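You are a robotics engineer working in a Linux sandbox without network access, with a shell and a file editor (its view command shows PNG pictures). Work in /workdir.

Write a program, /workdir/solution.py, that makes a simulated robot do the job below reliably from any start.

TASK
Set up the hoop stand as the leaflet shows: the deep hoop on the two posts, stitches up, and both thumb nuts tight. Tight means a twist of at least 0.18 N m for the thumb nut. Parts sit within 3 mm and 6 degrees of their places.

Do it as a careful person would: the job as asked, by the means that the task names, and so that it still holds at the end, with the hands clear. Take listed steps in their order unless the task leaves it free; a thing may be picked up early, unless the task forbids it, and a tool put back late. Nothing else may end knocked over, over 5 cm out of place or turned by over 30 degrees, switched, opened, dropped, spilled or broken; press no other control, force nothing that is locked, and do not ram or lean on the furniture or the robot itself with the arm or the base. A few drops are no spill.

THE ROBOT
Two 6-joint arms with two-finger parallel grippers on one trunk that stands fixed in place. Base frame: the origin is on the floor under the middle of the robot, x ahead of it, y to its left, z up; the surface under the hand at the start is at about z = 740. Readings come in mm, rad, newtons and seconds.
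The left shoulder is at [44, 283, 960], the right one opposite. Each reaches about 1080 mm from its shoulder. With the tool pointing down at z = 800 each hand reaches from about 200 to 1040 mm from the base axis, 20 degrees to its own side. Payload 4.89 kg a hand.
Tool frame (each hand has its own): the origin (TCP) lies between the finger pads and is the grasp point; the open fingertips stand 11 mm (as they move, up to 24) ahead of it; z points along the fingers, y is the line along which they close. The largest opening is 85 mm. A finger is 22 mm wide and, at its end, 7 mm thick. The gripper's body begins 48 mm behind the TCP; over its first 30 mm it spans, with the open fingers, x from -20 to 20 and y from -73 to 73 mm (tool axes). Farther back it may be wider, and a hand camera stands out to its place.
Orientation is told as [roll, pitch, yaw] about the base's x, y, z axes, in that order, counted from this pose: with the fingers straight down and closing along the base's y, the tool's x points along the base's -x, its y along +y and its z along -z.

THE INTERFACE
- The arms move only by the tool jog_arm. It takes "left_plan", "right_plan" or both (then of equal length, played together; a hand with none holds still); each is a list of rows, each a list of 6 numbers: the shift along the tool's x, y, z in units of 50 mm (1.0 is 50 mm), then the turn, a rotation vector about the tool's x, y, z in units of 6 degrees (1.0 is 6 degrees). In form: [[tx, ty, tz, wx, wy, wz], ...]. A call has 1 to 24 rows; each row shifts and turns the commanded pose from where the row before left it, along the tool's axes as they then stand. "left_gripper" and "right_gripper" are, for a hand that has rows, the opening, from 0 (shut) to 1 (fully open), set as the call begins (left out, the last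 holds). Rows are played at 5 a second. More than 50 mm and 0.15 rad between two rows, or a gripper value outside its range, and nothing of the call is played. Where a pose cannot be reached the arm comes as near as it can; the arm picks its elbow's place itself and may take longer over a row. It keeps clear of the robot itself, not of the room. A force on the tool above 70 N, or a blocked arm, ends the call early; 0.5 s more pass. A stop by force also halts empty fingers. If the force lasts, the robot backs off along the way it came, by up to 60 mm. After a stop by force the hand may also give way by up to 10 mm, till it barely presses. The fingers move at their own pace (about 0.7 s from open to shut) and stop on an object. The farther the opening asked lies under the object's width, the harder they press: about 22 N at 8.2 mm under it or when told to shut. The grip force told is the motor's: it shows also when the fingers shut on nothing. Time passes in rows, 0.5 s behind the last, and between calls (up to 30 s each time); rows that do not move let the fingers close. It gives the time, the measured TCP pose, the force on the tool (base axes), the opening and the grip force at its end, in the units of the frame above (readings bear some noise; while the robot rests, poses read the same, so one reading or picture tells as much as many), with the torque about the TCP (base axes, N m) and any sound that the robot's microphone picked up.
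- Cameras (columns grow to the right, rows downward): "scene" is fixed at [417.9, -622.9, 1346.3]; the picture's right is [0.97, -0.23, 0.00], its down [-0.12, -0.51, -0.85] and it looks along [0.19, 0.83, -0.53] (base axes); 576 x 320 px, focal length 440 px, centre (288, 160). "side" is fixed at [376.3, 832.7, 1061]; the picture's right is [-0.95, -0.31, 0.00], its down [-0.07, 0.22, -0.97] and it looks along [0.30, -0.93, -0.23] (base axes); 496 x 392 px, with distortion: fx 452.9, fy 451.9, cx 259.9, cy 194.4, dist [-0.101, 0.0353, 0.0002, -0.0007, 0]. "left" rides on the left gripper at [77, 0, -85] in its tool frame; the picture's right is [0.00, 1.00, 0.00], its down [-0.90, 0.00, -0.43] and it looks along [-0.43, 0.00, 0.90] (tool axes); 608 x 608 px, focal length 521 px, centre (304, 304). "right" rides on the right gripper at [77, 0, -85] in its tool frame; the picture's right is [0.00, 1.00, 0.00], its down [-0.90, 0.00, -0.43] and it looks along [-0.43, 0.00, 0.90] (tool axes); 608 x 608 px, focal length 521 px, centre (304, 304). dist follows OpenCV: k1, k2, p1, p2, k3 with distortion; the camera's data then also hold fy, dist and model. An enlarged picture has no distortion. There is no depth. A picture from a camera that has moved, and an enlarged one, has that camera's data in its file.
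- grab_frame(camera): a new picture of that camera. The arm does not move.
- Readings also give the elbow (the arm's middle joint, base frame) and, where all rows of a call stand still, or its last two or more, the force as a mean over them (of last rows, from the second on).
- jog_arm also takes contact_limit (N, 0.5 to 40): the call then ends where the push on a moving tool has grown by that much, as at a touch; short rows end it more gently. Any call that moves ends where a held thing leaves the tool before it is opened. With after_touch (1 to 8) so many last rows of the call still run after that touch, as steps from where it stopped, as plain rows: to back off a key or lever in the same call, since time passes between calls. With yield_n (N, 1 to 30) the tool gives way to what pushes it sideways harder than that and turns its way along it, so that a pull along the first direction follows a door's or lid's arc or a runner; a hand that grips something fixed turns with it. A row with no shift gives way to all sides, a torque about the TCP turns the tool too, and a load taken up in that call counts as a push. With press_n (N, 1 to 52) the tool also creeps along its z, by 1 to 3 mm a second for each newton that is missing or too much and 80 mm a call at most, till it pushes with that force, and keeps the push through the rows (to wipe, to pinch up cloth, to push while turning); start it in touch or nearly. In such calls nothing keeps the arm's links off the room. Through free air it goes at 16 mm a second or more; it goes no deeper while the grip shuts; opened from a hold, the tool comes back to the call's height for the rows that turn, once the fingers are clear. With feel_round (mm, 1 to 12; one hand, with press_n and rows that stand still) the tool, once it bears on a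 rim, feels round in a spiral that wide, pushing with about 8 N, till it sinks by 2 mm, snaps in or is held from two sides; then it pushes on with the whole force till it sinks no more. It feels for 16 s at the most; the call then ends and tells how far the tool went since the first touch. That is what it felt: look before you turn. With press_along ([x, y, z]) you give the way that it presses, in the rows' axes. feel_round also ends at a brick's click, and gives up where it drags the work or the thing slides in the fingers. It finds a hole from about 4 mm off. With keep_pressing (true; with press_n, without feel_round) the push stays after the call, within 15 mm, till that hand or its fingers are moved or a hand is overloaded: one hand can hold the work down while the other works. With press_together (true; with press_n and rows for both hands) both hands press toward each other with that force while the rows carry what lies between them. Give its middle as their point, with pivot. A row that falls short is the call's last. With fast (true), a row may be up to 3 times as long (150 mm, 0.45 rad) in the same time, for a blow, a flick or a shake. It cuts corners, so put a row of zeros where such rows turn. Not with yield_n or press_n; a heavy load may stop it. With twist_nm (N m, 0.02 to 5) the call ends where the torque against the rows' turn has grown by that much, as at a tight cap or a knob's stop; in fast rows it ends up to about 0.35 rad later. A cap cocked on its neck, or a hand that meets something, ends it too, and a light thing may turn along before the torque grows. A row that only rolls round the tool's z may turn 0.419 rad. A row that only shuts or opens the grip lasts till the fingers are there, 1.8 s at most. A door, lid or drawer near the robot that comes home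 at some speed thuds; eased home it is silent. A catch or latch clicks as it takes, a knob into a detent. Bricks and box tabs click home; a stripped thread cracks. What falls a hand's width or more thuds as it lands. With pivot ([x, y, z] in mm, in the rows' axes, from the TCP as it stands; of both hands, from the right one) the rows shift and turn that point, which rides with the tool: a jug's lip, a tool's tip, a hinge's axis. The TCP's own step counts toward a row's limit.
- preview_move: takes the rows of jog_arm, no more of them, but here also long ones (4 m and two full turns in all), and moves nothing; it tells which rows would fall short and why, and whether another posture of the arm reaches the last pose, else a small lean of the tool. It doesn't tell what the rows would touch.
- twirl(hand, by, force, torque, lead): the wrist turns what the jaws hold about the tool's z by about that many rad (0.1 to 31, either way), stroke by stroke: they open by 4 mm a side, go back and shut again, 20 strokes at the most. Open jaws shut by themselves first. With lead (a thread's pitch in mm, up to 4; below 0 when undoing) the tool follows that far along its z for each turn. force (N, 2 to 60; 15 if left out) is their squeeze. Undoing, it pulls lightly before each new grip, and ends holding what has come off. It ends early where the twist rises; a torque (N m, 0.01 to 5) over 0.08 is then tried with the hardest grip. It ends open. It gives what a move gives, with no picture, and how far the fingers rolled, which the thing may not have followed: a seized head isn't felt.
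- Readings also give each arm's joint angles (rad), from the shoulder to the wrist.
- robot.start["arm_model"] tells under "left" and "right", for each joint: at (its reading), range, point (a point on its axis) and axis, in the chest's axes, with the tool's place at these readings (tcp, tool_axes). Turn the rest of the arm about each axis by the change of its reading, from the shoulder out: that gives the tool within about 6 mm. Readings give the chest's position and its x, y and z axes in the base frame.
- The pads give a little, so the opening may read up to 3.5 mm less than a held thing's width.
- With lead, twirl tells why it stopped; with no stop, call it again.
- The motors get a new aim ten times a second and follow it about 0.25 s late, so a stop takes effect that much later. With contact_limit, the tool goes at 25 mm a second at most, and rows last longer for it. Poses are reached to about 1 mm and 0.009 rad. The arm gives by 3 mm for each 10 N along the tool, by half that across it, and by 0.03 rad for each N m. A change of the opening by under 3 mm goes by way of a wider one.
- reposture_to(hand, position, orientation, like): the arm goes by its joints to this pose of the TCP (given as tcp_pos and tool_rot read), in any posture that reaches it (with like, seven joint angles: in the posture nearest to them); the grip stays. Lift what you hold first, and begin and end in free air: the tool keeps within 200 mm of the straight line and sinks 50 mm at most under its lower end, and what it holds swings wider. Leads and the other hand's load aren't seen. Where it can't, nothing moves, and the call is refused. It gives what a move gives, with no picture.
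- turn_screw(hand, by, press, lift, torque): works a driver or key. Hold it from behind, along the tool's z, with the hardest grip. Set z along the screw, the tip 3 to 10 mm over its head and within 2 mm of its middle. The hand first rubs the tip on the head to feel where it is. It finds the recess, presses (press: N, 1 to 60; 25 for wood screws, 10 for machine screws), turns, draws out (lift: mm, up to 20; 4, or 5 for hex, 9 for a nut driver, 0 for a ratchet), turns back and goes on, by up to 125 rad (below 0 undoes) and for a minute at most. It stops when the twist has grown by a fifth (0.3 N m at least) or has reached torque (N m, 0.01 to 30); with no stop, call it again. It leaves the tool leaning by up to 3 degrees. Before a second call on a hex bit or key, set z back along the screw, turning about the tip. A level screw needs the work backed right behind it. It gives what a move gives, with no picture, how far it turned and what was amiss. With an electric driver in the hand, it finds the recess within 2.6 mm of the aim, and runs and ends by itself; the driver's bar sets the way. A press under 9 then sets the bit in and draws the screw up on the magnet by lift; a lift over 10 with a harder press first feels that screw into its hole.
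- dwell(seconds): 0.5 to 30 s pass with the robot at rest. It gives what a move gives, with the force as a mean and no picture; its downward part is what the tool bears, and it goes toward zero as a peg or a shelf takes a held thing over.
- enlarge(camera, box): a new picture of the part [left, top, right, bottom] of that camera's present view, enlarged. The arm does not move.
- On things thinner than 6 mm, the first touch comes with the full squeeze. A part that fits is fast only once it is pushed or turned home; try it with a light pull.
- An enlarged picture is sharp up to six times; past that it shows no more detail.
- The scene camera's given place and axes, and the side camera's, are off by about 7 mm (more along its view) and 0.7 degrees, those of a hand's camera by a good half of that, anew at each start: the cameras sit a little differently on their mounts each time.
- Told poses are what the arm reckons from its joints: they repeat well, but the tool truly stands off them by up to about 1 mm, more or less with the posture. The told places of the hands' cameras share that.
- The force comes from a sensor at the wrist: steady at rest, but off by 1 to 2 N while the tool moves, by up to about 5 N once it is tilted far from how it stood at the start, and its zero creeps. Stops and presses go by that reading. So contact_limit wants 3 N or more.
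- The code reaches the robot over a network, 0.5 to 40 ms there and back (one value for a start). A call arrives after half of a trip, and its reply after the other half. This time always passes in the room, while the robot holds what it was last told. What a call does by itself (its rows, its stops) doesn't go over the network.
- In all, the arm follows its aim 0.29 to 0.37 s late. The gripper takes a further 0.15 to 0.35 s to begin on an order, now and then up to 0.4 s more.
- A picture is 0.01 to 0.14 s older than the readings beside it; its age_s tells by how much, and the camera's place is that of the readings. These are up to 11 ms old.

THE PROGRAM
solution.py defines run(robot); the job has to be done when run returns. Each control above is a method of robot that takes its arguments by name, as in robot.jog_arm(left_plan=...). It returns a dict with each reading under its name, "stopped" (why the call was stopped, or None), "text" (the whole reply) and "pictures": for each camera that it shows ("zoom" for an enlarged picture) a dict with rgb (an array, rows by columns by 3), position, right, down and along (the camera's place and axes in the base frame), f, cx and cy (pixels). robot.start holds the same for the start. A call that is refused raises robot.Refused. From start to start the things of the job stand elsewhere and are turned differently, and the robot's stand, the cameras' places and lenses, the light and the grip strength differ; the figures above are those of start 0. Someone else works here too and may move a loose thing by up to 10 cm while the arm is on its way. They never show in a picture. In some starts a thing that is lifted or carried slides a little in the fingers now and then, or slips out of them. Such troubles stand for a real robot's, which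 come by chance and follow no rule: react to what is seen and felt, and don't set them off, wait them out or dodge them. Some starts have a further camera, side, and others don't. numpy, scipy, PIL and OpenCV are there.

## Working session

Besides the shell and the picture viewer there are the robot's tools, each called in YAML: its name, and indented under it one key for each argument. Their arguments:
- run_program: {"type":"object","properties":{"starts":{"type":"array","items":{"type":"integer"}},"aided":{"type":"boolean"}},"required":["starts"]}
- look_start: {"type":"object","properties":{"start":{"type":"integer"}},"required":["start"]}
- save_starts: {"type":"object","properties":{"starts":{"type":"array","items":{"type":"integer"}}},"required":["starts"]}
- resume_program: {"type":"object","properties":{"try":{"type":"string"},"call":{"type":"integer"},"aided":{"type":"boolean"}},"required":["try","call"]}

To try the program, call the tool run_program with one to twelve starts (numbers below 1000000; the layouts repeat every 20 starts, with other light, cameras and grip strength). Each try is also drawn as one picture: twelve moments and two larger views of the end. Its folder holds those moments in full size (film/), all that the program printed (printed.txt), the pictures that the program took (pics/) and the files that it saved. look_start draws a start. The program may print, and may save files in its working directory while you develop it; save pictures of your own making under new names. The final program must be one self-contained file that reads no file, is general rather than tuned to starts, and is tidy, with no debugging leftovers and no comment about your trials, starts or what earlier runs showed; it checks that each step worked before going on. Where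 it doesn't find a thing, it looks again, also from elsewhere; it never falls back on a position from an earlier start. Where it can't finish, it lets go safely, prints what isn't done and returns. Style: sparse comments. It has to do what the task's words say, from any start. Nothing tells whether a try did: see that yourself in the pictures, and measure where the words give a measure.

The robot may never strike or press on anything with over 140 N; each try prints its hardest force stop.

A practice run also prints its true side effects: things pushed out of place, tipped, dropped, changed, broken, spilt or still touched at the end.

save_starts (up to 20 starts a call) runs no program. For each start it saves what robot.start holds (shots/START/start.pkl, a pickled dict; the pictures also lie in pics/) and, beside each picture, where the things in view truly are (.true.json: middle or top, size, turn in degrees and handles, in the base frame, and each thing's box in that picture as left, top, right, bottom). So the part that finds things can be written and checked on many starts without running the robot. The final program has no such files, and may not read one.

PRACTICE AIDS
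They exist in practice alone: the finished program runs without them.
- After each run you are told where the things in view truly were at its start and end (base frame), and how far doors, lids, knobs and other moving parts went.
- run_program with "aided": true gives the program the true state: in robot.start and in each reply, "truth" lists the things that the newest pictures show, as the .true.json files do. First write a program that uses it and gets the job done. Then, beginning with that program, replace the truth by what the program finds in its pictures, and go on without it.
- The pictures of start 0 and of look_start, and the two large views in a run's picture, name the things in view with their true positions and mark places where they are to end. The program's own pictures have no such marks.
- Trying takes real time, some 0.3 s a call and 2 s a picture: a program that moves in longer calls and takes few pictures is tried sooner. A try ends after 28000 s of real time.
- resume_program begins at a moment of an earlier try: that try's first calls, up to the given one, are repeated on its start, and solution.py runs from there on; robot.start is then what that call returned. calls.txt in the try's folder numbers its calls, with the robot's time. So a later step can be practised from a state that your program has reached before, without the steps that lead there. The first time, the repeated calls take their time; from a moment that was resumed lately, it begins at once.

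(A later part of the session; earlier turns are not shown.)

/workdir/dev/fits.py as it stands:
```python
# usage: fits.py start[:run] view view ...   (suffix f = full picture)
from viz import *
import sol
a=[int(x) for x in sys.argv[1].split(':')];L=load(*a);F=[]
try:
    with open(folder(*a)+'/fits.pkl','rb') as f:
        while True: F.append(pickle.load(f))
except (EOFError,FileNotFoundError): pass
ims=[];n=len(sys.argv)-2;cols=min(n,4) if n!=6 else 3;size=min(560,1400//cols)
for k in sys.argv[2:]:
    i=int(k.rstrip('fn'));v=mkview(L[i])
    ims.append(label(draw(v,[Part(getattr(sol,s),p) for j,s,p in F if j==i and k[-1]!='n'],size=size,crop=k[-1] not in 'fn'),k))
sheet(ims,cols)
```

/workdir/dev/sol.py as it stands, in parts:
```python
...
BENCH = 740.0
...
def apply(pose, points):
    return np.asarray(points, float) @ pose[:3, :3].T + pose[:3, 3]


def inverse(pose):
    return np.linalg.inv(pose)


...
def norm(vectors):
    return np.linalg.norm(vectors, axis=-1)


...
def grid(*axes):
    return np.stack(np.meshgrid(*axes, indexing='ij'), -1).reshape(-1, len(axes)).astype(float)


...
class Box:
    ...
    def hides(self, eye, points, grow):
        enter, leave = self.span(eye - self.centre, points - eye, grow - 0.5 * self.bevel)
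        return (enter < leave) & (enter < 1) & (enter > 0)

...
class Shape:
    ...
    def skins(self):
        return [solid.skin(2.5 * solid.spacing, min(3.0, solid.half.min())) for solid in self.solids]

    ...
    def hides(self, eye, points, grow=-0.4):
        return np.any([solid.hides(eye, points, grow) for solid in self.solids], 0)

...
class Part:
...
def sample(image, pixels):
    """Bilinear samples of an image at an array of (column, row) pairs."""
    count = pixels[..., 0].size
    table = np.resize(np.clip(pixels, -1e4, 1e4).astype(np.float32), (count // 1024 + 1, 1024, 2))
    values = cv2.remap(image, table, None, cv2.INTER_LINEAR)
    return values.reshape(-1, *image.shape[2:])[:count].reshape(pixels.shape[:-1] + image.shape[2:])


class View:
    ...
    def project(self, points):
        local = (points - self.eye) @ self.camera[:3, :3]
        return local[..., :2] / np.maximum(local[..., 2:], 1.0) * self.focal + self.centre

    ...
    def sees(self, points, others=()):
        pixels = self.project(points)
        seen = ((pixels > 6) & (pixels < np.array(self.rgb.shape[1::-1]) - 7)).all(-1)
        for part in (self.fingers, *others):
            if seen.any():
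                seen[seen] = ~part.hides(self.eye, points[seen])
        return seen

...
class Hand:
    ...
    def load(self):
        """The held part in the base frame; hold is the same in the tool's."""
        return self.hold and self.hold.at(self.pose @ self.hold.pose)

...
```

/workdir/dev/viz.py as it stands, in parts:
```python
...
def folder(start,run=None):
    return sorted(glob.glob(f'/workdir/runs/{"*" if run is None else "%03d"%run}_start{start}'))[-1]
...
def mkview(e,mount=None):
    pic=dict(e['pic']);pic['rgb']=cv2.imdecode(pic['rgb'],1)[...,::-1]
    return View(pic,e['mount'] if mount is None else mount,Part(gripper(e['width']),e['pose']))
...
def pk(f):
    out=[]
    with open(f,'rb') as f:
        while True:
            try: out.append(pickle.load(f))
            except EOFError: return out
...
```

run_program:
  starts: [120,122,125,127,129,131,134,136]
  aided: true

```text
start 120: the program ran to its end; ended at 1078 s after 356 calls; force stops 0; side effects: none; picture: runs/025_start120/film.png
truly, at the start (base frame, mm): hoop stand base middle [733.0, 15.0, 755.0], turned -86.0 degrees; square post middle [575.0, 118.0, 803.0], turned -90.0 degrees; square post middle [575.0, 62.0, 803.0], turned -90.0 degrees; deep embroidery hoop middle [663.0, 236.0, 748.0], turned -10.0 degrees; thumb nut middle [629.0, 21.0, 747.0], turned 81.0 degrees; thumb nut middle [639.0, -48.0, 747.0], turned 84.0 degrees; bearing ring middle [565.0, -310.0, 745.0], turned -90.0 degrees; notched arm middle [690.0, -227.0, 750.0], turned 180.0 degrees; notched arm middle [690.0, -169.0, 750.0], turned -180.0 degrees; red tape gun middle [714.0, 452.0, 769.0], turned 10.0 degrees; bearing ring middle [565.0, -380.0, 745.0], turned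 -90.0 degrees; swift knob middle [565.0, -453.0, 752.0], turned -90.0 degrees; swift foot middle [735.0, -395.0, 789.0], turned -90.0 degrees; brown carton right wall middle [670.0, 630.0, 744.0], turned to 2.0 degrees (shut 90.0, open 0.0); brown carton right bottom flap middle [590.0, 630.0, 744.0], turned to -0.0 degrees (shut 90.0, open 0.0); brown carton right top flap middle [750.0, 630.0, 744.0], turned to -0.0 degrees (shut 90.0, open 0.0)
truly, at the end (base frame, mm): hoop stand base middle [733.0, 15.0, 755.0], turned -86.0 degrees; square post middle [574.0, 117.0, 804.0], turned -92.0 degrees; square post middle [575.0, 62.0, 803.0], turned -90.0 degrees; deep embroidery hoop middle [663.0, 236.0, 748.0], turned -10.0 degrees; thumb nut middle [629.0, 21.0, 747.0], turned 81.0 degrees; thumb nut middle [796.0, 16.0, 747.0], turned 75.0 degrees; swift peg middle [585.0, -575.0, 786.0], turned -90.0 degrees; swift knob middle [565.0, -453.0, 752.0], turned -90.0 degrees; swift peg middle [635.0, -575.0, 786.0], turned -90.0 degrees; bearing ring middle [565.0, -380.0, 745.0], turned -90.0 degrees; bearing ring middle [565.0, -310.0, 745.0], turned -90.0 degrees; swift peg middle [685.0, -575.0, 786.0], turned -90.0 degrees; brown carton right bottom flap middle [590.0, 630.0, 744.0], turned to -0.0 degrees (shut 90.0, open 0.0); brown carton back bottom flap middle [586.0, 660.0, 751.0], turned to 0.0 degrees (shut 90.0, open 0.0); swift peg middle [735.0, -575.0, 786.0], turned -90.0 degrees; red tape gun middle [714.0, 452.0, 769.0], turned 10.0 degrees
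truly, parts that move: brown carton right wall turns from 90 (shut) to 0 (open) degrees: 2 at the start, 2 to 2 on the way, 2 at the end; brown carton right bottom flap turns from 90 (shut) to 0 (open) degrees: -0 at the start, -0 to -0 on the way, -0 at the end; brown carton right top flap turns from 90 (shut) to 0 (open) degrees: -0 at the start, -0 to -0 on the way, -0 at the end; brown carton back bottom flap turns from 90 (shut) to 0 (open) degrees: 0 at the start, 0 to 0 on the way, 0 at the end; brown carton back wall turns from 90 (shut) to 0 (open) degrees: 178 at the start, 178 to 178 on the way, 178 at the end; brown carton back top flap turns from 90 (shut) to 0 (open) degrees: 0 at the start, 0 to 0 on the way, 0 at the end
Setback: wedged on purpose.
Setback: the post is not where it was.
Setback: the post is not where it was.
Setback: the post does not sit in the fingers as it should.
Setback: the post does not sit in the fingers as it should.
Setback: the post does not sit in the fingers as it should.
Setback: the post does not sit in the fingers as it should.
Setback: the post does not sit in the fingers as it should.
Not done: a post is not in its place.
Not done: a post is not in its place.
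Not done: a hoop is not in its place.
Not done: a thumb nut is not in its place.
Not done: a thumb nut is not in its place.

start 122: the program ran to its end; ended at 1974 s after 819 calls; force stops 0; side effects: none; picture: runs/025_start122/film.png
truly, at the start (base frame, mm): hoop stand base middle [700.0, 54.0, 755.0], turned 80.0 degrees; square post middle [475.0, 168.0, 803.0], turned -90.0 degrees; square post middle [475.0, 112.0, 803.0], turned -90.0 degrees; deep embroidery hoop middle [571.0, 317.0, 748.0], turned 0.0 degrees; thumb nut middle [547.0, 125.0, 747.0], turned -138.0 degrees; thumb nut middle [604.0, 127.0, 747.0], turned 27.0 degrees; red tape gun middle [614.0, 502.0, 769.0], turned 10.0 degrees; notched arm middle [590.0, -177.0, 750.0], turned 180.0 degrees; notched arm middle [590.0, -119.0, 750.0], turned -180.0 degrees; swift foot middle [635.0, -345.0, 789.0], turned -90.0 degrees; bearing ring middle [465.0, -260.0, 745.0], turned -90.0 degrees; brown carton right top flap middle [650.0, 680.0, 744.0], turned to -0.0 degrees (shut 90.0, open 0.0); brown carton right wall middle [570.0, 680.0, 744.0], turned to 2.0 degrees (shut 90.0, open 0.0); skein swift leaflet middle [884.0, -325.0, 873.0], turned -90.0 degrees; brown carton back top flap middle [654.0, 710.0, 751.0], turned to 0.0 degrees (shut 90.0, open 0.0); brown carton back wall middle [570.0, 710.0, 751.0], turned to 178.0 degrees (shut 90.0, open 0.0)
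truly, at the end (base frame, mm): hoop stand base middle [700.0, 54.0, 755.0], turned 80.0 degrees; square post middle [685.0, -33.0, 813.0], turned -101.0 degrees; square post middle [715.0, 140.0, 813.0], turned 80.0 degrees; deep embroidery hoop middle [705.0, 54.0, 863.0], turned -99.0 degrees; thumb nut middle [759.0, 36.0, 747.0], turned 63.0 degrees; thumb nut middle [685.0, -33.0, 883.0], turned -162.0 degrees; swift peg middle [485.0, -525.0, 786.0], turned -90.0 degrees; swift peg middle [535.0, -525.0, 786.0], turned -90.0 degrees; swift peg middle [585.0, -525.0, 786.0], turned -90.0 degrees; swift knob middle [465.0, -403.0, 752.0], turned -90.0 degrees; swift peg middle [635.0, -525.0, 786.0], turned -90.0 degrees; bearing ring middle [465.0, -330.0, 745.0], turned -90.0 degrees; red tape gun middle [614.0, 502.0, 769.0], turned 10.0 degrees; brown carton right bottom flap middle [490.0, 680.0, 744.0], turned to -0.0 degrees (shut 90.0, open 0.0); bearing ring middle [465.0, -260.0, 745.0], turned -90.0 degrees; swift foot middle [635.0, -345.0, 789.0], turned -90.0 degrees
truly, parts that move: brown carton right top flap turns from 90 (shut) to 0 (open) degrees: -0 at the start, -0 to -0 on the way, -0 at the end; brown carton right wall turns from 90 (shut) to 0 (open) degrees: 2 at the start, 2 to 2 on the way, 2 at the end; brown carton back top flap turns from 90 (shut) to 0 (open) degrees: 0 at the start, 0 to 0 on the way, 0 at the end; brown carton back wall turns from 90 (shut) to 0 (open) degrees: 178 at the start, 178 to 178 on the way, 178 at the end; brown carton right bottom flap turns from 90 (shut) to 0 (open) degrees: -0 at the start, -0 to -0 on the way, -0 at the end; brown carton back bottom flap turns from 90 (shut) to 0 (open) degrees: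 0 at the start, 0 to 0 on the way, 0 at the end; brown carton front bottom flap turns from 90 (shut) to 0 (open) degrees: 0 at the start, 0 to 0 on the way, 0 at the end; brown carton left wall turns from 90 (shut) to 0 (open) degrees: 2 at the start, 2 to 2 on the way, 2 at the end
Setback: wedged on purpose.
Setback: there is no way to get at the thumb nut.
Setback: the thumb nut has slipped.
Setback: a thumb nut was not found.
Setback: a thumb nut was not found.
Setback: a thumb nut was not found.
Setback: a thumb nut was not found.
Setback: a thumb nut was not found.
Setback: a thumb nut was not found.
Setback: a thumb nut was not found.
Setback: a thumb nut was not found.
Not done: a thumb nut is not in its place.

start 125: the program ran to its end; ended at 637 s after 278 calls; force stops 0; side effects: none; picture: runs/025_start125/film.png
truly, at the start (base frame, mm): hoop stand base middle [788.0, -66.0, 755.0], turned -92.0 degrees; square post middle [575.0, 68.0, 803.0], turned -90.0 degrees; square post middle [575.0, 12.0, 803.0], turned -90.0 degrees; deep embroidery hoop middle [631.0, 202.0, 748.0], turned 6.0 degrees; thumb nut middle [589.0, -94.0, 747.0], turned 61.0 degrees; thumb nut middle [650.0, 25.0, 747.0], turned -20.0 degrees; notched arm middle [690.0, -277.0, 750.0], turned 180.0 degrees; swift foot middle [735.0, -445.0, 789.0], turned -90.0 degrees; notched arm middle [690.0, -219.0, 750.0], turned -180.0 degrees; bearing ring middle [565.0, -360.0, 745.0], turned -90.0 degrees; bearing ring middle [565.0, -430.0, 745.0], turned -90.0 degrees; swift knob middle [565.0, -503.0, 752.0], turned -90.0 degrees; skein swift leaflet middle [984.0, -425.0, 873.0], turned -90.0 degrees; swift peg middle [685.0, -625.0, 786.0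], turned -90.0 degrees; swift peg middle [735.0, -625.0, 786.0], turned -90.0 degrees; swift peg middle [635.0, -625.0, 786.0], turned -90.0 degrees
truly, at the end (base frame, mm): hoop stand base middle [793.0, -65.0, 755.0], turned -95.0 degrees; square post middle [801.0, 23.0, 813.0], turned -97.0 degrees; square post middle [785.0, -153.0, 813.0], turned 84.0 degrees; deep embroidery hoop middle [798.0, -65.0, 863.0], turned -95.0 degrees; thumb nut middle [785.0, -153.0, 883.0], turned 56.0 degrees; thumb nut middle [801.0, 23.0, 883.0], turned -102.0 degrees; swift knob middle [565.0, -503.0, 752.0], turned -90.0 degrees; swift peg middle [585.0, -625.0, 786.0], turned -90.0 degrees; bearing ring middle [565.0, -430.0, 745.0], turned -90.0 degrees; bearing ring middle [565.0, -360.0, 745.0], turned -90.0 degrees; brown carton right bottom flap middle [590.0, 580.0, 744.0], turned to -0.0 degrees (shut 90.0, open 0.0); swift peg middle [635.0, -625.0, 786.0], turned -90.0 degrees; brown carton back bottom flap middle [586.0, 610.0, 751.0], turned to 0.0 degrees (shut 90.0, open 0.0); swift peg middle [685.0, -625.0, 786.0], turned -90.0 degrees; brown carton back wall middle [670.0, 610.0, 751.0], turned to 178.0 degrees (shut 90.0, open 0.0); red tape gun middle [714.0, 402.0, 769.0], turned 10.0 degrees
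truly, parts that move: brown carton right bottom flap turns from 90 (shut) to 0 (open) degrees: -0 at the start, -0 to -0 on the way, -0 at the end; brown carton back bottom flap turns from 90 (shut) to 0 (open) degrees: 0 at the start, 0 to 0 on the way, 0 at the end; brown carton back wall turns from 90 (shut) to 0 (open) degrees: 178 at the start, 178 to 178 on the way, 178 at the end; brown carton front bottom flap turns from 90 (shut) to 0 (open) degrees: 0 at the start, 0 to 0 on the way, 0 at the end
Setback: the right hand was stopped in row 11 (right hand): the held thing left the tool; the commanded pose is now the measured one.
Setback: the hoop has slipped.
The hoop stand is set up.

start 127: the program ran to its end; ended at 964 s after 408 calls; force stops 0; side effects: none; picture: runs/025_start127/film.png
truly, at the start (base frame, mm): hoop stand base middle [692.0, -129.0, 755.0], turned -31.0 degrees; square post middle [525.0, 18.0, 803.0], turned -90.0 degrees; square post middle [525.0, -38.0, 803.0], turned -90.0 degrees; deep embroidery hoop middle [642.0, 147.0, 748.0], turned -19.0 degrees; thumb nut middle [588.0, 13.0, 747.0], turned -16.0 degrees; thumb nut middle [526.0, -101.0, 747.0], turned -92.0 degrees; bearing ring middle [515.0, -410.0, 745.0], turned -90.0 degrees; red tape gun middle [664.0, 352.0, 769.0], turned 10.0 degrees; notched arm middle [640.0, -327.0, 750.0], turned -180.0 degrees; bearing ring middle [515.0, -480.0, 745.0], turned -90.0 degrees; notched arm middle [640.0, -269.0, 750.0], turned -180.0 degrees; swift foot middle [685.0, -495.0, 789.0], turned -90.0 degrees; swift knob middle [515.0, -553.0, 752.0], turned -90.0 degrees; swift peg middle [535.0, -675.0, 786.0], turned -90.0 degrees; swift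 peg middle [585.0, -675.0, 786.0], turned -90.0 degrees; swift peg middle [635.0, -675.0, 786.0], turned -90.0 degrees
truly, at the end (base frame, mm): hoop stand base middle [692.0, -129.0, 755.0], turned -31.0 degrees; square post middle [616.0, -84.0, 813.0], turned -123.0 degrees; square post middle [767.0, -174.0, 813.0], turned 149.0 degrees; deep embroidery hoop middle [694.0, -125.0, 863.0], turned -30.0 degrees; thumb nut middle [616.0, -84.0, 883.0], turned -79.0 degrees; thumb nut middle [767.0, -174.0, 883.0], turned 63.0 degrees; bearing ring middle [515.0, -480.0, 745.0], turned -90.0 degrees; swift knob middle [515.0, -553.0, 752.0], turned -90.0 degrees; bearing ring middle [515.0, -410.0, 745.0], turned -90.0 degrees; brown carton back bottom flap middle [536.0, 560.0, 751.0], turned to 0.0 degrees (shut 90.0, open 0.0); swift peg middle [535.0, -675.0, 786.0], turned -90.0 degrees; swift peg middle [585.0, -675.0, 786.0], turned -90.0 degrees; brown carton right wall middle [620.0, 530.0, 744.0], turned to 2.0 degrees (shut 90.0, open 0.0); brown carton back wall middle [620.0, 560.0, 751.0], turned to 178.0 degrees (shut 90.0, open 0.0); swift peg middle [635.0, -675.0, 786.0], turned -90.0 degrees; swift foot middle [685.0, -495.0, 789.0], turned -90.0 degrees
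truly, parts that move: brown carton back bottom flap turns from 90 (shut) to 0 (open) degrees: 0 at the start, 0 to 0 on the way, 0 at the end; brown carton right wall turns from 90 (shut) to 0 (open) degrees: 2 at the start, 2 to 2 on the way, 2 at the end; brown carton back wall turns from 90 (shut) to 0 (open) degrees: 178 at the start, 178 to 178 on the way, 178 at the end; brown carton front bottom flap turns from 90 (shut) to 0 (open) degrees: 0 at the start, 0 to 0 on the way, 0 at the end; brown carton left bottom flap turns from 90 (shut) to 0 (open) degrees: 0 at the start, 0 to 0 on the way, 0 at the end; brown carton back top flap turns from 90 (shut) to 0 (open) degrees: 0 at the start, 0 to 0 on the way, 0 at the end; brown carton left wall turns from 90 (shut) to 0 (open) degrees: 2 at the start, 2 to 2 on the way, 2 at the end; brown carton right bottom flap turns from 90 (shut) to 0 (open) degrees: -0 at the start, -0 to -0 on the way, -0 at the end
Setback: wedged on purpose.
Setback: the thumb nut is not where it was.
Setback: the thumb nut is not where it was.
Setback: a thumb nut was not found.
The hoop stand is set up.

start 129: the program ran to its end; ended at 609 s after 269 calls; force stops 0; side effects: none; picture: runs/025_start129/film.png
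truly, at the start (base frame, mm): hoop stand base middle [525.0, -53.0, 755.0], turned 17.0 degrees; square post middle [425.0, 118.0, 803.0], turned -90.0 degrees; square post middle [425.0, 62.0, 803.0], turned -90.0 degrees; deep embroidery hoop middle [563.0, 221.0, 748.0], turned -7.0 degrees; thumb nut middle [551.0, 76.0, 747.0], turned 67.0 degrees; thumb nut middle [683.0, 6.0, 747.0], turned 40.0 degrees; red tape gun middle [564.0, 452.0, 769.0], turned 10.0 degrees; notched arm middle [540.0, -227.0, 750.0], turned 180.0 degrees; swift foot middle [585.0, -395.0, 789.0], turned -90.0 degrees; notched arm middle [540.0, -169.0, 750.0], turned -180.0 degrees; skein swift leaflet middle [834.0, -375.0, 873.0], turned -90.0 degrees; hoop stand leaflet middle [819.0, 111.0, 873.0], turned -90.0 degrees; bearing ring middle [415.0, -310.0, 745.0], turned -90.0 degrees; bearing ring middle [415.0, -380.0, 745.0], turned -90.0 degrees; swift knob middle [415.0, -453.0, 752.0], turned -90.0 degrees; swift peg middle [585.0, -575.0, 786.0], turned -90.0 degrees
truly, at the end (base frame, mm): hoop stand base middle [525.0, -52.0, 755.0], turned 17.0 degrees; square post middle [441.0, -77.0, 813.0], turned -165.0 degrees; square post middle [610.0, -27.0, 813.0], turned 14.0 degrees; deep embroidery hoop middle [524.0, -48.0, 863.0], turned 17.0 degrees; thumb nut middle [441.0, -77.0, 883.0], turned 35.0 degrees; thumb nut middle [610.0, -27.0, 883.0], turned 98.0 degrees; swift peg middle [435.0, -575.0, 786.0], turned -90.0 degrees; swift peg middle [485.0, -575.0, 786.0], turned -90.0 degrees; swift peg middle [535.0, -575.0, 786.0], turned -90.0 degrees; swift knob middle [415.0, -453.0, 752.0], turned -90.0 degrees; swift peg middle [585.0, -575.0, 786.0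], turned -90.0 degrees; bearing ring middle [415.0, -380.0, 745.0], turned -90.0 degrees; red tape gun middle [564.0, 452.0, 769.0], turned 10.0 degrees; brown carton right bottom flap middle [440.0, 630.0, 744.0], turned to -0.0 degrees (shut 90.0, open 0.0); swift foot middle [585.0, -395.0, 789.0], turned -90.0 degrees; bearing ring middle [415.0, -310.0, 745.0], turned -90.0 degrees
truly, parts that move: brown carton right bottom flap turns from 90 (shut) to 0 (open) degrees: -0 at the start, -0 to -0 on the way, -0 at the end; brown carton back bottom flap turns from 90 (shut) to 0 (open) degrees: 0 at the start, 0 to 0 on the way, 0 at the end; brown carton back wall turns from 90 (shut) to 0 (open) degrees: 178 at the start, 178 to 178 on the way, 178 at the end; brown carton back top flap turns from 90 (shut) to 0 (open) degrees: 0 at the start, 0 to 0 on the way, 0 at the end; brown carton front bottom flap turns from 90 (shut) to 0 (open) degrees: 0 at the start, 0 to 0 on the way, 0 at the end
Setback: wedged on purpose.
Setback: the hoop is not where it was.
The hoop stand is set up.

start 131: the program crashed; ended at 138 s after 56 calls; force stops 0; side effects: none; picture: runs/025_start131/film.png
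truly, at the start (base frame, mm): hoop stand base middle [664.0, 16.0, 755.0], turned 131.0 degrees; square post middle [475.0, 118.0, 803.0], turned -90.0 degrees; square post middle [475.0, 62.0, 803.0], turned -90.0 degrees; deep embroidery hoop middle [634.0, 257.0, 748.0], turned 9.0 degrees; thumb nut middle [517.0, 131.0, 747.0], turned 18.0 degrees; thumb nut middle [448.0, -120.0, 747.0], turned 62.0 degrees; red tape gun middle [614.0, 452.0, 769.0], turned 10.0 degrees; notched arm middle [590.0, -169.0, 750.0], turned -180.0 degrees; notched arm middle [590.0, -227.0, 750.0], turned 180.0 degrees; brown carton right top flap middle [650.0, 630.0, 744.0], turned to -0.0 degrees (shut 90.0, open 0.0); brown carton right wall middle [570.0, 630.0, 744.0], turned to 2.0 degrees (shut 90.0, open 0.0); brown carton back top flap middle [654.0, 660.0, 751.0], turned to 0.0 degrees (shut 90.0, open 0.0); bearing ring middle [465.0, -310.0, 745.0], turned -90.0 degrees; brown carton back wall middle [570.0, 660.0, 751.0], turned to 178.0 degrees (shut 90.0, open 0.0); brown carton right bottom flap middle [490.0, 630.0, 744.0], turned to -0.0 degrees (shut 90.0, open 0.0); brown carton back bottom flap middle [486.0, 660.0, 751.0], turned to 0.0 degrees (shut 90.0, open 0.0)
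truly, at the end (base frame, mm): hoop stand base middle [664.0, 16.0, 755.0], turned 131.0 degrees; square post middle [475.0, 118.0, 803.0], turned -90.0 degrees; square post middle [475.0, 62.0, 803.0], turned -90.0 degrees; deep embroidery hoop middle [634.0, 257.0, 748.0], turned 9.0 degrees; thumb nut middle [517.0, 131.0, 747.0], turned 18.0 degrees; thumb nut middle [448.0, -120.0, 747.0], turned 62.0 degrees; brown carton right bottom flap middle [490.0, 630.0, 744.0], turned to -0.0 degrees (shut 90.0, open 0.0); red tape gun middle [614.0, 452.0, 769.0], turned 10.0 degrees; brown carton back bottom flap middle [486.0, 660.0, 751.0], turned to 0.0 degrees (shut 90.0, open 0.0); brown carton right wall middle [570.0, 630.0, 744.0], turned to 2.0 degrees (shut 90.0, open 0.0); brown carton back wall middle [570.0, 660.0, 751.0], turned to 178.0 degrees (shut 90.0, open 0.0); brown carton back top flap middle [654.0, 660.0, 751.0], turned to 0.0 degrees (shut 90.0, open 0.0); notched arm middle [590.0, -169.0, 750.0], turned -180.0 degrees
truly, parts that move: brown carton right top flap turns from 90 (shut) to 0 (open) degrees: -0 at the start, -0 to -0 on the way, -0 at the end; brown carton right wall turns from 90 (shut) to 0 (open) degrees: 2 at the start, 2 to 2 on the way, 2 at the end; brown carton back top flap turns from 90 (shut) to 0 (open) degrees: 0 at the start, 0 to 0 on the way, 0 at the end; brown carton back wall turns from 90 (shut) to 0 (open) degrees: 178 at the start, 178 to 178 on the way, 178 at the end; brown carton right bottom flap turns from 90 (shut) to 0 (open) degrees: -0 at the start, -0 to -0 on the way, -0 at the end; brown carton back bottom flap turns from 90 (shut) to 0 (open) degrees: 0 at the start, 0 to 0 on the way,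 0 at the end
Traceback (most recent call last):
  File "solution.py", line 1645, in run
    Job(robot).run()
    ~~~~~~~~~~~~~~^^
  File "solution.py", line 1768, in _run1
    _run0(self); note('PEAK MB', _rs.getrusage(_rs.RUSAGE_SELF).ru_maxrss // 1024, 'cpu', int(_tm.process_time()))
    ~~~~~^^^^^^
  File "solution.py", line 1628, in run
    self.work()
    ~~~~~~~~~^^
  File "solution.py", line 1788, in _workw2
    self.take(NUTS, nut, plan)
    ~~~~~~~~~^^^^^^^^^^^^^^^^^
  File "solution.py", line 1714, in g
    try: r = f(*a, **k)
             ~^^^^^^^^^
  File "solution.py", line 1419, in take
    hand, others, seen = plan.hand, self.scene.parts(part), part.at(part.pose @ plan.turn)
                                                                    ~~~~~~~~~~^~~~~~~~~~~
ValueError: matmul: Input operand 1 does not have enough dimensions (has 0, gufunc core with signature (n?,k),(k,m?)->(n?,m?) requires 1)

start 134: the program ran to its end; ended at 865 s after 352 calls; force stops 0; side effects: none; picture: runs/025_start134/film.png
truly, at the start (base frame, mm): hoop stand base middle [783.0, 49.0, 755.0], turned 12.0 degrees; square post middle [625.0, 68.0, 803.0], turned -90.0 degrees; square post middle [625.0, 12.0, 803.0], turned -90.0 degrees; deep embroidery hoop middle [760.0, 217.0, 748.0], turned 1.0 degrees; thumb nut middle [759.0, -102.0, 747.0], turned 29.0 degrees; thumb nut middle [621.0, 258.0, 747.0], turned 51.0 degrees; bearing ring middle [615.0, -360.0, 745.0], turned -90.0 degrees; notched arm middle [740.0, -219.0, 750.0], turned -180.0 degrees; notched arm middle [740.0, -277.0, 750.0], turned 180.0 degrees; bearing ring middle [615.0, -430.0, 745.0], turned -90.0 degrees; swift foot middle [785.0, -445.0, 789.0], turned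 -90.0 degrees; red tape gun middle [764.0, 402.0, 769.0], turned 10.0 degrees
truly, at the end (base frame, mm): hoop stand base middle [783.0, 49.0, 755.0], turned 12.0 degrees; square post middle [697.0, 31.0, 813.0], turned -80.0 degrees; square post middle [869.0, 68.0, 813.0], turned -80.0 degrees; deep embroidery hoop middle [781.0, 55.0, 863.0], turned 12.0 degrees; thumb nut middle [697.0, 31.0, 883.0], turned -127.0 degrees; thumb nut middle [869.0, 68.0, 883.0], turned -46.0 degrees; swift knob middle [615.0, -503.0, 752.0], turned -90.0 degrees; bearing ring middle [615.0, -430.0, 745.0], turned -90.0 degrees; swift peg middle [635.0, -625.0, 786.0], turned -90.0 degrees; bearing ring middle [615.0, -360.0, 745.0], turned -90.0 degrees; brown carton right bottom flap middle [640.0, 580.0, 744.0], turned to -0.0 degrees (shut 90.0, open 0.0); brown carton back bottom flap middle [636.0, 610.0, 751.0], turned to 0.0 degrees (shut 90.0, open 0.0); swift peg middle [685.0, -625.0, 786.0], turned -90.0 degrees; swift peg middle [735.0, -625.0, 786.0], turned -90.0 degrees; brown carton right wall middle [720.0, 580.0, 744.0], turned to 2.0 degrees (shut 90.0, open 0.0); brown carton back wall middle [720.0, 610.0, 751.0], turned to 178.0 degrees (shut 90.0, open 0.0)
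truly, parts that move: brown carton right bottom flap turns from 90 (shut) to 0 (open) degrees: -0 at the start, -0 to -0 on the way, -0 at the end; brown carton back bottom flap turns from 90 (shut) to 0 (open) degrees: 0 at the start, 0 to 0 on the way, 0 at the end; brown carton right wall turns from 90 (shut) to 0 (open) degrees: 2 at the start, 2 to 2 on the way, 2 at the end; brown carton back wall turns from 90 (shut) to 0 (open) degrees: 178 at the start, 178 to 178 on the way, 178 at the end; brown carton back top flap turns from 90 (shut) to 0 (open) degrees: 0 at the start, 0 to 0 on the way, 0 at the end
Setback: wedged on purpose.
Setback: the right hand was stopped in row 10 (right hand): the held thing left the tool; the commanded pose is now the measured one.
Setback: the right hand was stopped in row 6 (right hand): the held thing left the tool; the commanded pose is now the measured one.
The hoop stand is set up.

start 136: the program ran to its end; ended at 1537 s after 621 calls; force stops 0; side effects: none; picture: runs/025_start136/film.png
truly, at the start (base frame, mm): hoop stand base middle [724.0, -74.0, 755.0], turned -78.0 degrees; square post middle [525.0, 18.0, 803.0], turned -90.0 degrees; square post middle [525.0, -38.0, 803.0], turned -90.0 degrees; deep embroidery hoop middle [604.0, 173.0, 748.0], turned 0.0 degrees; thumb nut middle [598.0, -79.0, 747.0], turned 53.0 degrees; thumb nut middle [620.0, 1.0, 747.0], turned 0.0 degrees; notched arm middle [640.0, -327.0, 750.0], turned -180.0 degrees; red tape gun middle [664.0, 352.0, 769.0], turned 10.0 degrees; notched arm middle [640.0, -269.0, 750.0], turned -180.0 degrees; bearing ring middle [515.0, -410.0, 745.0], turned -90.0 degrees; bearing ring middle [515.0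, -480.0, 745.0], turned -90.0 degrees; swift foot middle [685.0, -495.0, 789.0], turned -90.0 degrees; hoop stand leaflet middle [915.0, 19.0, 873.0], turned -88.0 degrees; swift knob middle [515.0, -553.0, 752.0], turned -90.0 degrees; swift peg middle [585.0, -675.0, 786.0], turned -90.0 degrees; swift peg middle [635.0, -675.0, 786.0], turned -90.0 degrees
truly, at the end (base frame, mm): hoop stand base middle [724.0, -74.0, 755.0], turned -78.0 degrees; square post middle [706.0, 12.0, 813.0], turned -78.0 degrees; square post middle [742.0, -160.0, 813.0], turned 99.0 degrees; deep embroidery hoop middle [729.0, -72.0, 863.0], turned -78.0 degrees; thumb nut middle [791.0, -94.0, 747.0], turned 49.0 degrees; thumb nut middle [742.0, -160.0, 883.0], turned -35.0 degrees; bearing ring middle [515.0, -480.0, 745.0], turned -90.0 degrees; swift knob middle [515.0, -553.0, 752.0], turned -90.0 degrees; bearing ring middle [515.0, -410.0, 745.0], turned -90.0 degrees; brown carton back bottom flap middle [536.0, 560.0, 751.0], turned to 0.0 degrees (shut 90.0, open 0.0); brown carton right bottom flap middle [540.0, 530.0, 744.0], turned to -0.0 degrees (shut 90.0, open 0.0); swift peg middle [535.0, -675.0, 786.0], turned -90.0 degrees; swift peg middle [585.0, -675.0, 786.0], turned -90.0 degrees; brown carton right wall middle [620.0, 530.0, 744.0], turned to 2.0 degrees (shut 90.0, open 0.0); brown carton back wall middle [620.0, 560.0, 751.0], turned to 178.0 degrees (shut 90.0, open 0.0); swift peg middle [635.0, -675.0, 786.0], turned -90.0 degrees
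truly, parts that move: brown carton back bottom flap turns from 90 (shut) to 0 (open) degrees: 0 at the start, 0 to 0 on the way, 0 at the end; brown carton right bottom flap turns from 90 (shut) to 0 (open) degrees: -0 at the start, -0 to -0 on the way, -0 at the end; brown carton right wall turns from 90 (shut) to 0 (open) degrees: 2 at the start, 2 to 2 on the way, 2 at the end; brown carton back wall turns from 90 (shut) to 0 (open) degrees: 178 at the start, 178 to 178 on the way, 178 at the end; brown carton front bottom flap turns from 90 (shut) to 0 (open) degrees: 0 at the start, 0 to 0 on the way, 0 at the end; brown carton left bottom flap turns from 90 (shut) to 0 (open) degrees: 0 at the start, 0 to 0 on the way, 0 at the end; brown carton back top flap turns from 90 (shut) to 0 (open) degrees: 0 at the start, 0 to 0 on the way, 0 at the end; brown carton left wall turns from 90 (shut) to 0 (open) degrees: 2 at the start, 2 to 2 on the way, 2 at the end
Setback: wedged on purpose.
Setback: there is no way to get at the thumb nut.
Setback: there is no way to get at the thumb nut.
Setback: a thumb nut was not found.
Setback: there is no way to get at the thumb nut.
Setback: a thumb nut was not found.
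Setback: a thumb nut was not found.
Setback: there is no way to get at the thumb nut.
Setback: there is no way to get at the thumb nut.
Not done: a thumb nut is not in its place.
```

```bash
cd /workdir; dev/lg 025_start120 190 | tail -30; grep -e 'not sit' -e 'not where' runs/025_start120/log.txt | grep -o ' v[0-9]* '
```

```text
< read 00000 TRUE
!! WEDGE [796   16 740  ] [ -3.88 -63 -29]
> take  nut t[638,-47,739] [4 from 7.786]
< read 00000 TRUE
> take  post p[574,118,759] [4 from 9.088]
!! take the post is not where it was v37 p[574,118,759] [0.82  nan 0.29  nan]
< read 00000 TRUE
< strays
< strays
> take  post p[574,62,760] [4 from 9.181]
!! take the post is not where it was v54 p[574,62,760] [0.87  nan 0.24  nan]
< read 00000 TRUE
< strays
< strays
> take  post p[574,118,760] [4 from 9.683]
!! watch_load the post does not sit in the fingers as it should v73 p[739,-73,816] r[-0.007,-0.001,-1.489] [0.83  nan 0.2   nan]
< read 00000 TRUE
> take  post p[573,118,760] [4 from 9.645]
!! watch_load the post does not sit in the fingers as it should v84 p[740,-70,815] r[-0.006,0.009,-1.485] [0.93  nan 0.17  nan]
< read 00000 TRUE
> take  post p[573,118,760] [4 from 9.653]
!! watch_load the post does not sit in the fingers as it should v95 p[740,-69,815] r[-0.001,0.012,-1.489] [0.92  nan 0.18  nan]
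< read 00000 TRUE
> take  post p[573,117,760] [4 from 9.656]
!! watch_load the post does not sit in the fingers as it should v106 p[740,-70,814] r[-0.003,0.011,-1.487] [0.9   nan 0.19  nan]
< read 00000 TRUE
> take  post p[573,117,760] [4 from 9.685]
!! watch_load the post does not sit in the fingers as it should v117 p[739,-71,816] r[0,-0.002,-1.487] [0.89  nan 0.19  nan]
PEAK MB 430 cpu 300
 v37 
 v54 
 v73 
 v84 
 v95 
 v106 
 v117 
```

```bash
cd /workdir/dev; export OMP_NUM_THREADS=1; python3 fits.py 120:25 37n 54n 73n 30n; cat > t19.py <<'EOF'
from viz import *
import sol
L=load(120,25);F=pk(folder(120,25)+'/fits.pkl')
for i in (37,54,73,30,33):
    v=mkview(L[i])
    rgb = cv2.GaussianBlur(v.rgb.astype(np.float32), (0, 0), 0.8)
    coarse = rgb[::4, ::4].reshape(-1, 3)
    grey = coarse[(np.ptp(coarse, axis=1) < 0.24 * coarse.max(1)) & (coarse.max(1) > 85) & (coarse[:, 1] < 1.04 * coarse[:, [0, 2]].max(1))]
    white=np.median(grey,0);hsv=cv2.cvtColor(rgb/white, cv2.COLOR_RGB2HSV)
    print(i,L[i]['side'],white,len(grey))
    for j,s,p in F:
        if j==i:
            part=Part(getattr(sol,s),p);eye=apply(inverse(p),v.eye);skin=part.shape.skins[0]
            skin=apply(p,skin[~part.shape.hides(eye,skin,-0.05)]);skin=skin[v.sees(skin)]
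            print(len(skin),np.percentile(sample(hsv,v.project(skin)),[10,30,50,70,90],axis=0).T, np.median(sample(rgb,v.project(skin)),0))
EOF
python3 t19.py
```

```text
37 left [171.91 166.84 133.62] 1223
108 [[20.57 21.23 22.19 22.89 23.49]
 [ 0.40  0.44  0.48  0.50  0.52]
 [ 0.85  0.88  0.96  1.02  1.21]] [164.78 112.95  67.76]
54 left [181.40 176.72 141.93] 1431
108 [[19.77 21.04 22.50 23.22 23.55]
 [ 0.39  0.45  0.54  0.56  0.58]
 [ 0.69  0.78  0.82  0.94  1.17]] [149.60  97.07  53.21]
73 left [162.97 160.11 125.74] 2501
84 [[15.44 22.09 22.63 22.96 23.82]
 [ 0.37  0.52  0.54  0.57  0.60]
 [ 0.62  0.75  0.81  0.86  0.91]] [132.23  85.76  46.90]
30 right [175.98 167.92 153.45] 13269
33 left [222.29 204.76 173.69] 1316
```

View /workdir/dev/v.png

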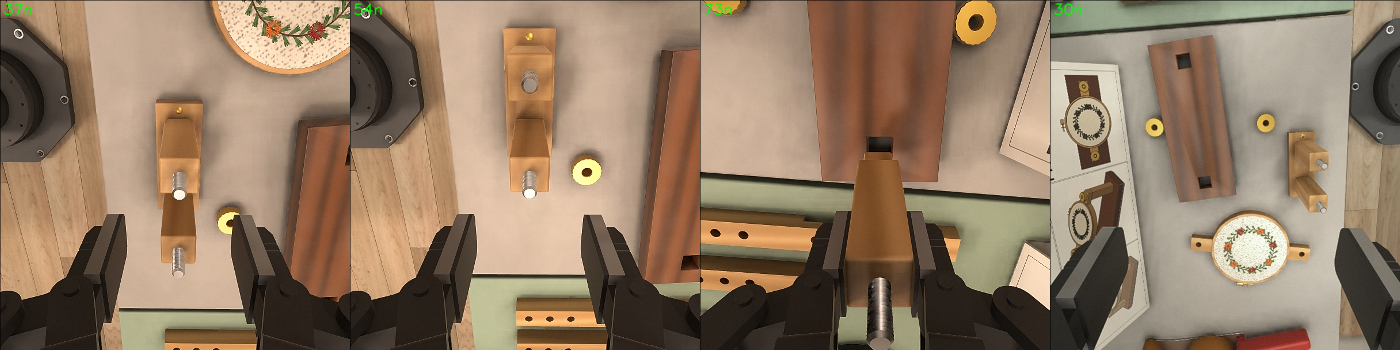

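```bash
cd /workdir/dev; export OMP_NUM_THREADS=1; cat > t20.py <<'EOF'
from viz import *
import os
def mode(px):
    px=px[(px.max(1)>70)&(px.max(1)<250)].astype(float)+0.5
    c=np.log(px[:,[0,2]]/px[:,[1]])
    H,e0,e1=np.histogram2d(c[:,0],c[:,1],bins=100,range=[[-.5,.5]]*2);H=ndimage.gaussian_filter(H,1.5)
    i,j=np.unravel_index(H.argmax(),H.shape);m=np.array([e0[i]+.005,e1[j]+.005])
    return m,(norm(c-m)<0.05).mean()
P=grid(np.arange(450,850,4),np.arange(-150,350,4),[BENCH])
def first(f,n):
    out=[]
    with open(f,'rb') as f:
        while len(out)<n:
            try: out.append(pickle.load(f))
            except EOFError: break
    return out
seen=set()
for d in sorted(glob.glob('/workdir/runs/0[12]*_start*'))[::-1]:
    s=int(d.split('start')[1])
    if s in seen or not os.path.exists(d+'/views.pkl'): continue
    L=first(d+'/views.pkl',8)
    if len(L)<8: continue
    seen.add(s);row=[]
    for side in('left','right'):
        ms=[]
        for e in L:
            if e['side']==side:
                v=mkview(e);p=P[v.sees(P)];m,sh=mode(sample(cv2.GaussianBlur(v.rgb,(0,0),1.5),v.project(p)));ms.append([*m,sh])
        ms=np.array(ms);row.append('%5.2f %5.2f ptp %.2f %.2f share %.2f'%(*np.median(ms[:,:2],0),*np.ptp(ms[:,:2],axis=0),ms[:,2].min()))
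    print(s,' | '.join(row))
EOF
python3 t20.py
```

```text
136  0.08 -0.09 ptp 0.00 0.00 share 0.75 | -0.02 -0.02 ptp 0.00 0.00 share 0.72
134  0.05 -0.06 ptp 0.01 0.00 share 0.50 |  0.07 -0.07 ptp 0.00 0.00 share 0.53
131  0.07 -0.09 ptp 0.00 0.00 share 0.66 |  0.05 -0.07 ptp 0.00 0.00 share 0.62
129  0.07 -0.10 ptp 0.00 0.00 share 0.59 |  0.04 -0.10 ptp 0.01 0.01 share 0.60
127  0.08 -0.09 ptp 0.00 0.00 share 0.75 |  0.05 -0.08 ptp 0.00 0.01 share 0.75
125  0.09 -0.08 ptp 0.00 0.00 share 0.65 |  0.05 -0.04 ptp 0.00 0.01 share 0.59
122  0.08 -0.08 ptp 0.00 0.01 share 0.59 | -0.02 -0.03 ptp 0.00 0.00 share 0.54
120  0.15 -0.14 ptp 0.00 0.00 share 0.51 |  0.05 -0.08 ptp 0.00 0.00 share 0.49
119  0.09 -0.15 ptp 0.00 0.00 share 0.61 |  0.08 -0.14 ptp 0.00 0.00 share 0.60
118  0.02 -0.07 ptp 0.00 0.00 share 0.66 |  0.07 -0.09 ptp 0.00 0.01 share 0.54
117  0.08 -0.11 ptp 0.00 0.01 share 0.66 |  0.08 -0.11 ptp 0.00 0.00 share 0.54
114  0.08 -0.08 ptp 0.00 0.01 share 0.52 |  0.08 -0.09 ptp 0.00 0.00 share 0.53
107  0.10 -0.10 ptp 0.01 0.00 share 0.77 |  0.08 -0.11 ptp 0.00 0.01 share 0.75
102  0.11 -0.09 ptp 0.00 0.01 share 0.59 |  0.08 -0.08 ptp 0.00 0.00 share 0.56
100  0.08 -0.10 ptp 0.00 0.00 share 0.57 |  0.07 -0.10 ptp 0.00 0.00 share 0.52
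116  0.07 -0.10 ptp 0.00 0.00 share 0.75 |  0.03 -0.08 ptp 0.00 0.00 share 0.71
115  0.10 -0.11 ptp 0.00 0.00 share 0.70 |  0.05 -0.08 ptp 0.00 0.01 share 0.66
112  0.08 -0.11 ptp 0.00 0.00 share 0.54 |  0.09 -0.14 ptp 0.01 0.01 share 0.50
111  0.12 -0.14 ptp 0.00 0.00 share 0.62 |  0.10 -0.14 ptp 0.00 0.00 share 0.61
109  0.08 -0.10 ptp 0.00 0.00 share 0.62 |  0.06 -0.15 ptp 0.00 0.00 share 0.59
104  0.06 -0.08 ptp 0.00 0.00 share 0.63 |  0.08 -0.10 ptp 0.00 0.01 share 0.55
113  0.14 -0.12 ptp 0.00 0.00 share 0.68 |  0.10 -0.14 ptp 0.00 0.00 share 0.62
110  0.08 -0.14 ptp 0.00 0.00 share 0.74 |  0.07 -0.12 ptp 0.01 0.00 share 0.70
108  0.12 -0.08 ptp 0.01 0.00 share 0.66 |  0.08 -0.08 ptp 0.00 0.00 share 0.67
106  0.07 -0.06 ptp 0.01 0.01 share 0.61 |  0.07 -0.04 ptp 0.00 0.00 share 0.56
105  0.07 -0.08 ptp 0.01 0.00 share 0.65 |  0.09 -0.09 ptp 0.00 0.00 share 0.58
103  0.17 -0.15 ptp 0.00 0.00 share 0.65 |  0.12 -0.08 ptp 0.01 0.00 share 0.58
101  0.08 -0.11 ptp 0.01 0.01 share 0.63 |  0.04 -0.10 ptp 0.00 0.00 share 0.58
8  0.08 -0.08 ptp 0.00 0.00 share 0.70 |  0.06 -0.07 ptp 0.01 0.00 share 0.67
7  0.02 -0.06 ptp 0.00 0.00 share 0.78 |  0.06 -0.06 ptp 0.00 0.00 share 0.76
24  0.11 -0.14 ptp 0.01 0.00 share 0.64 |  0.09 -0.14 ptp 0.00 0.00 share 0.60
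23  0.08 -0.10 ptp 0.00 0.00 share 0.64 |  0.02 -0.06 ptp 0.00 0.01 share 0.61
21  0.05 -0.08 ptp 0.00 0.01 share 0.65 |  0.05 -0.07 ptp 0.00 0.00 share 0.59
11  0.05 -0.08 ptp 0.00 0.00 share 0.63 |  0.05 -0.07 ptp 0.00 0.00 share 0.60
10  0.06 -0.06 ptp 0.00 0.00 share 0.76 |  0.09 -0.06 ptp 0.01 0.00 share 0.70
0  0.09 -0.11 ptp 0.01 0.00 share 0.57 |  0.11 -0.14 ptp 0.00 0.01 share 0.47
25  0.05 -0.09 ptp 0.00 0.00 share 0.64 |  0.09 -0.14 ptp 0.01 0.01 share 0.59
22  0.07 -0.07 ptp 0.01 0.00 share 0.58 |  0.08 -0.11 ptp 0.00 0.00 share 0.53
20  0.14 -0.12 ptp 0.00 0.01 share 0.56 |  0.07 -0.08 ptp 0.00 0.00 share 0.50
19  0.06 -0.18 ptp 0.00 0.00 share 0.60 |  0.09 -0.15 ptp 0.00 0.00 share 0.62
15  0.08 -0.14 ptp 0.00 0.00 share 0.50 |  0.05 -0.10 ptp 0.01 0.00 share 0.64
18  0.08 -0.12 ptp 0.00 0.00 share 0.63 |  0.08 -0.14 ptp 0.01 0.01 share 0.62
17  0.08 -0.08 ptp 0.00 0.00 share 0.64 |  0.06 -0.07 ptp 0.00 0.01 share 0.56
16  0.01 -0.03 ptp 0.00 0.00 share 0.75 |  0.06 -0.07 ptp 0.00 0.01 share 0.71
14  0.12 -0.15 ptp 0.08 0.13 share 0.23 |  0.06 -0.08 ptp 0.00 0.00 share 0.53
13  0.08 -0.07 ptp 0.00 0.00 share 0.64 |  0.08 -0.07 ptp 0.00 0.00 share 0.64
9  0.05 -0.08 ptp 0.01 0.00 share 0.64 |  0.07 -0.08 ptp 0.00 0.00 share 0.55
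12  0.08 -0.07 ptp 0.01 0.01 share 0.53 |  0.04 -0.03 ptp 0.00 0.00 share 0.51
6  0.01 -0.04 ptp 0.00 0.01 share 0.68 |  0.03 -0.08 ptp 0.00 0.01 share 0.51
5  0.06 -0.02 ptp 0.00 0.00 share 0.71 |  0.03  0.03 ptp 0.01 0.00 share 0.57
4  0.06 -0.08 ptp 0.00 0.01 share 0.67 |  0.06 -0.08 ptp 0.01 0.01 share 0.54
3  0.04 -0.04 ptp 0.00 0.00 share 0.69 |  0.03 -0.04 ptp 0.01 0.00 share 0.59
2  0.08 -0.10 ptp 0.00 0.01 share 0.70 |  0.06 -0.08 ptp 0.01 0.00 share 0.48
1  0.07 -0.11 ptp 0.01 0.01 share 0.61 |  0.06 -0.11 ptp 0.00 0.01 share 0.45
```

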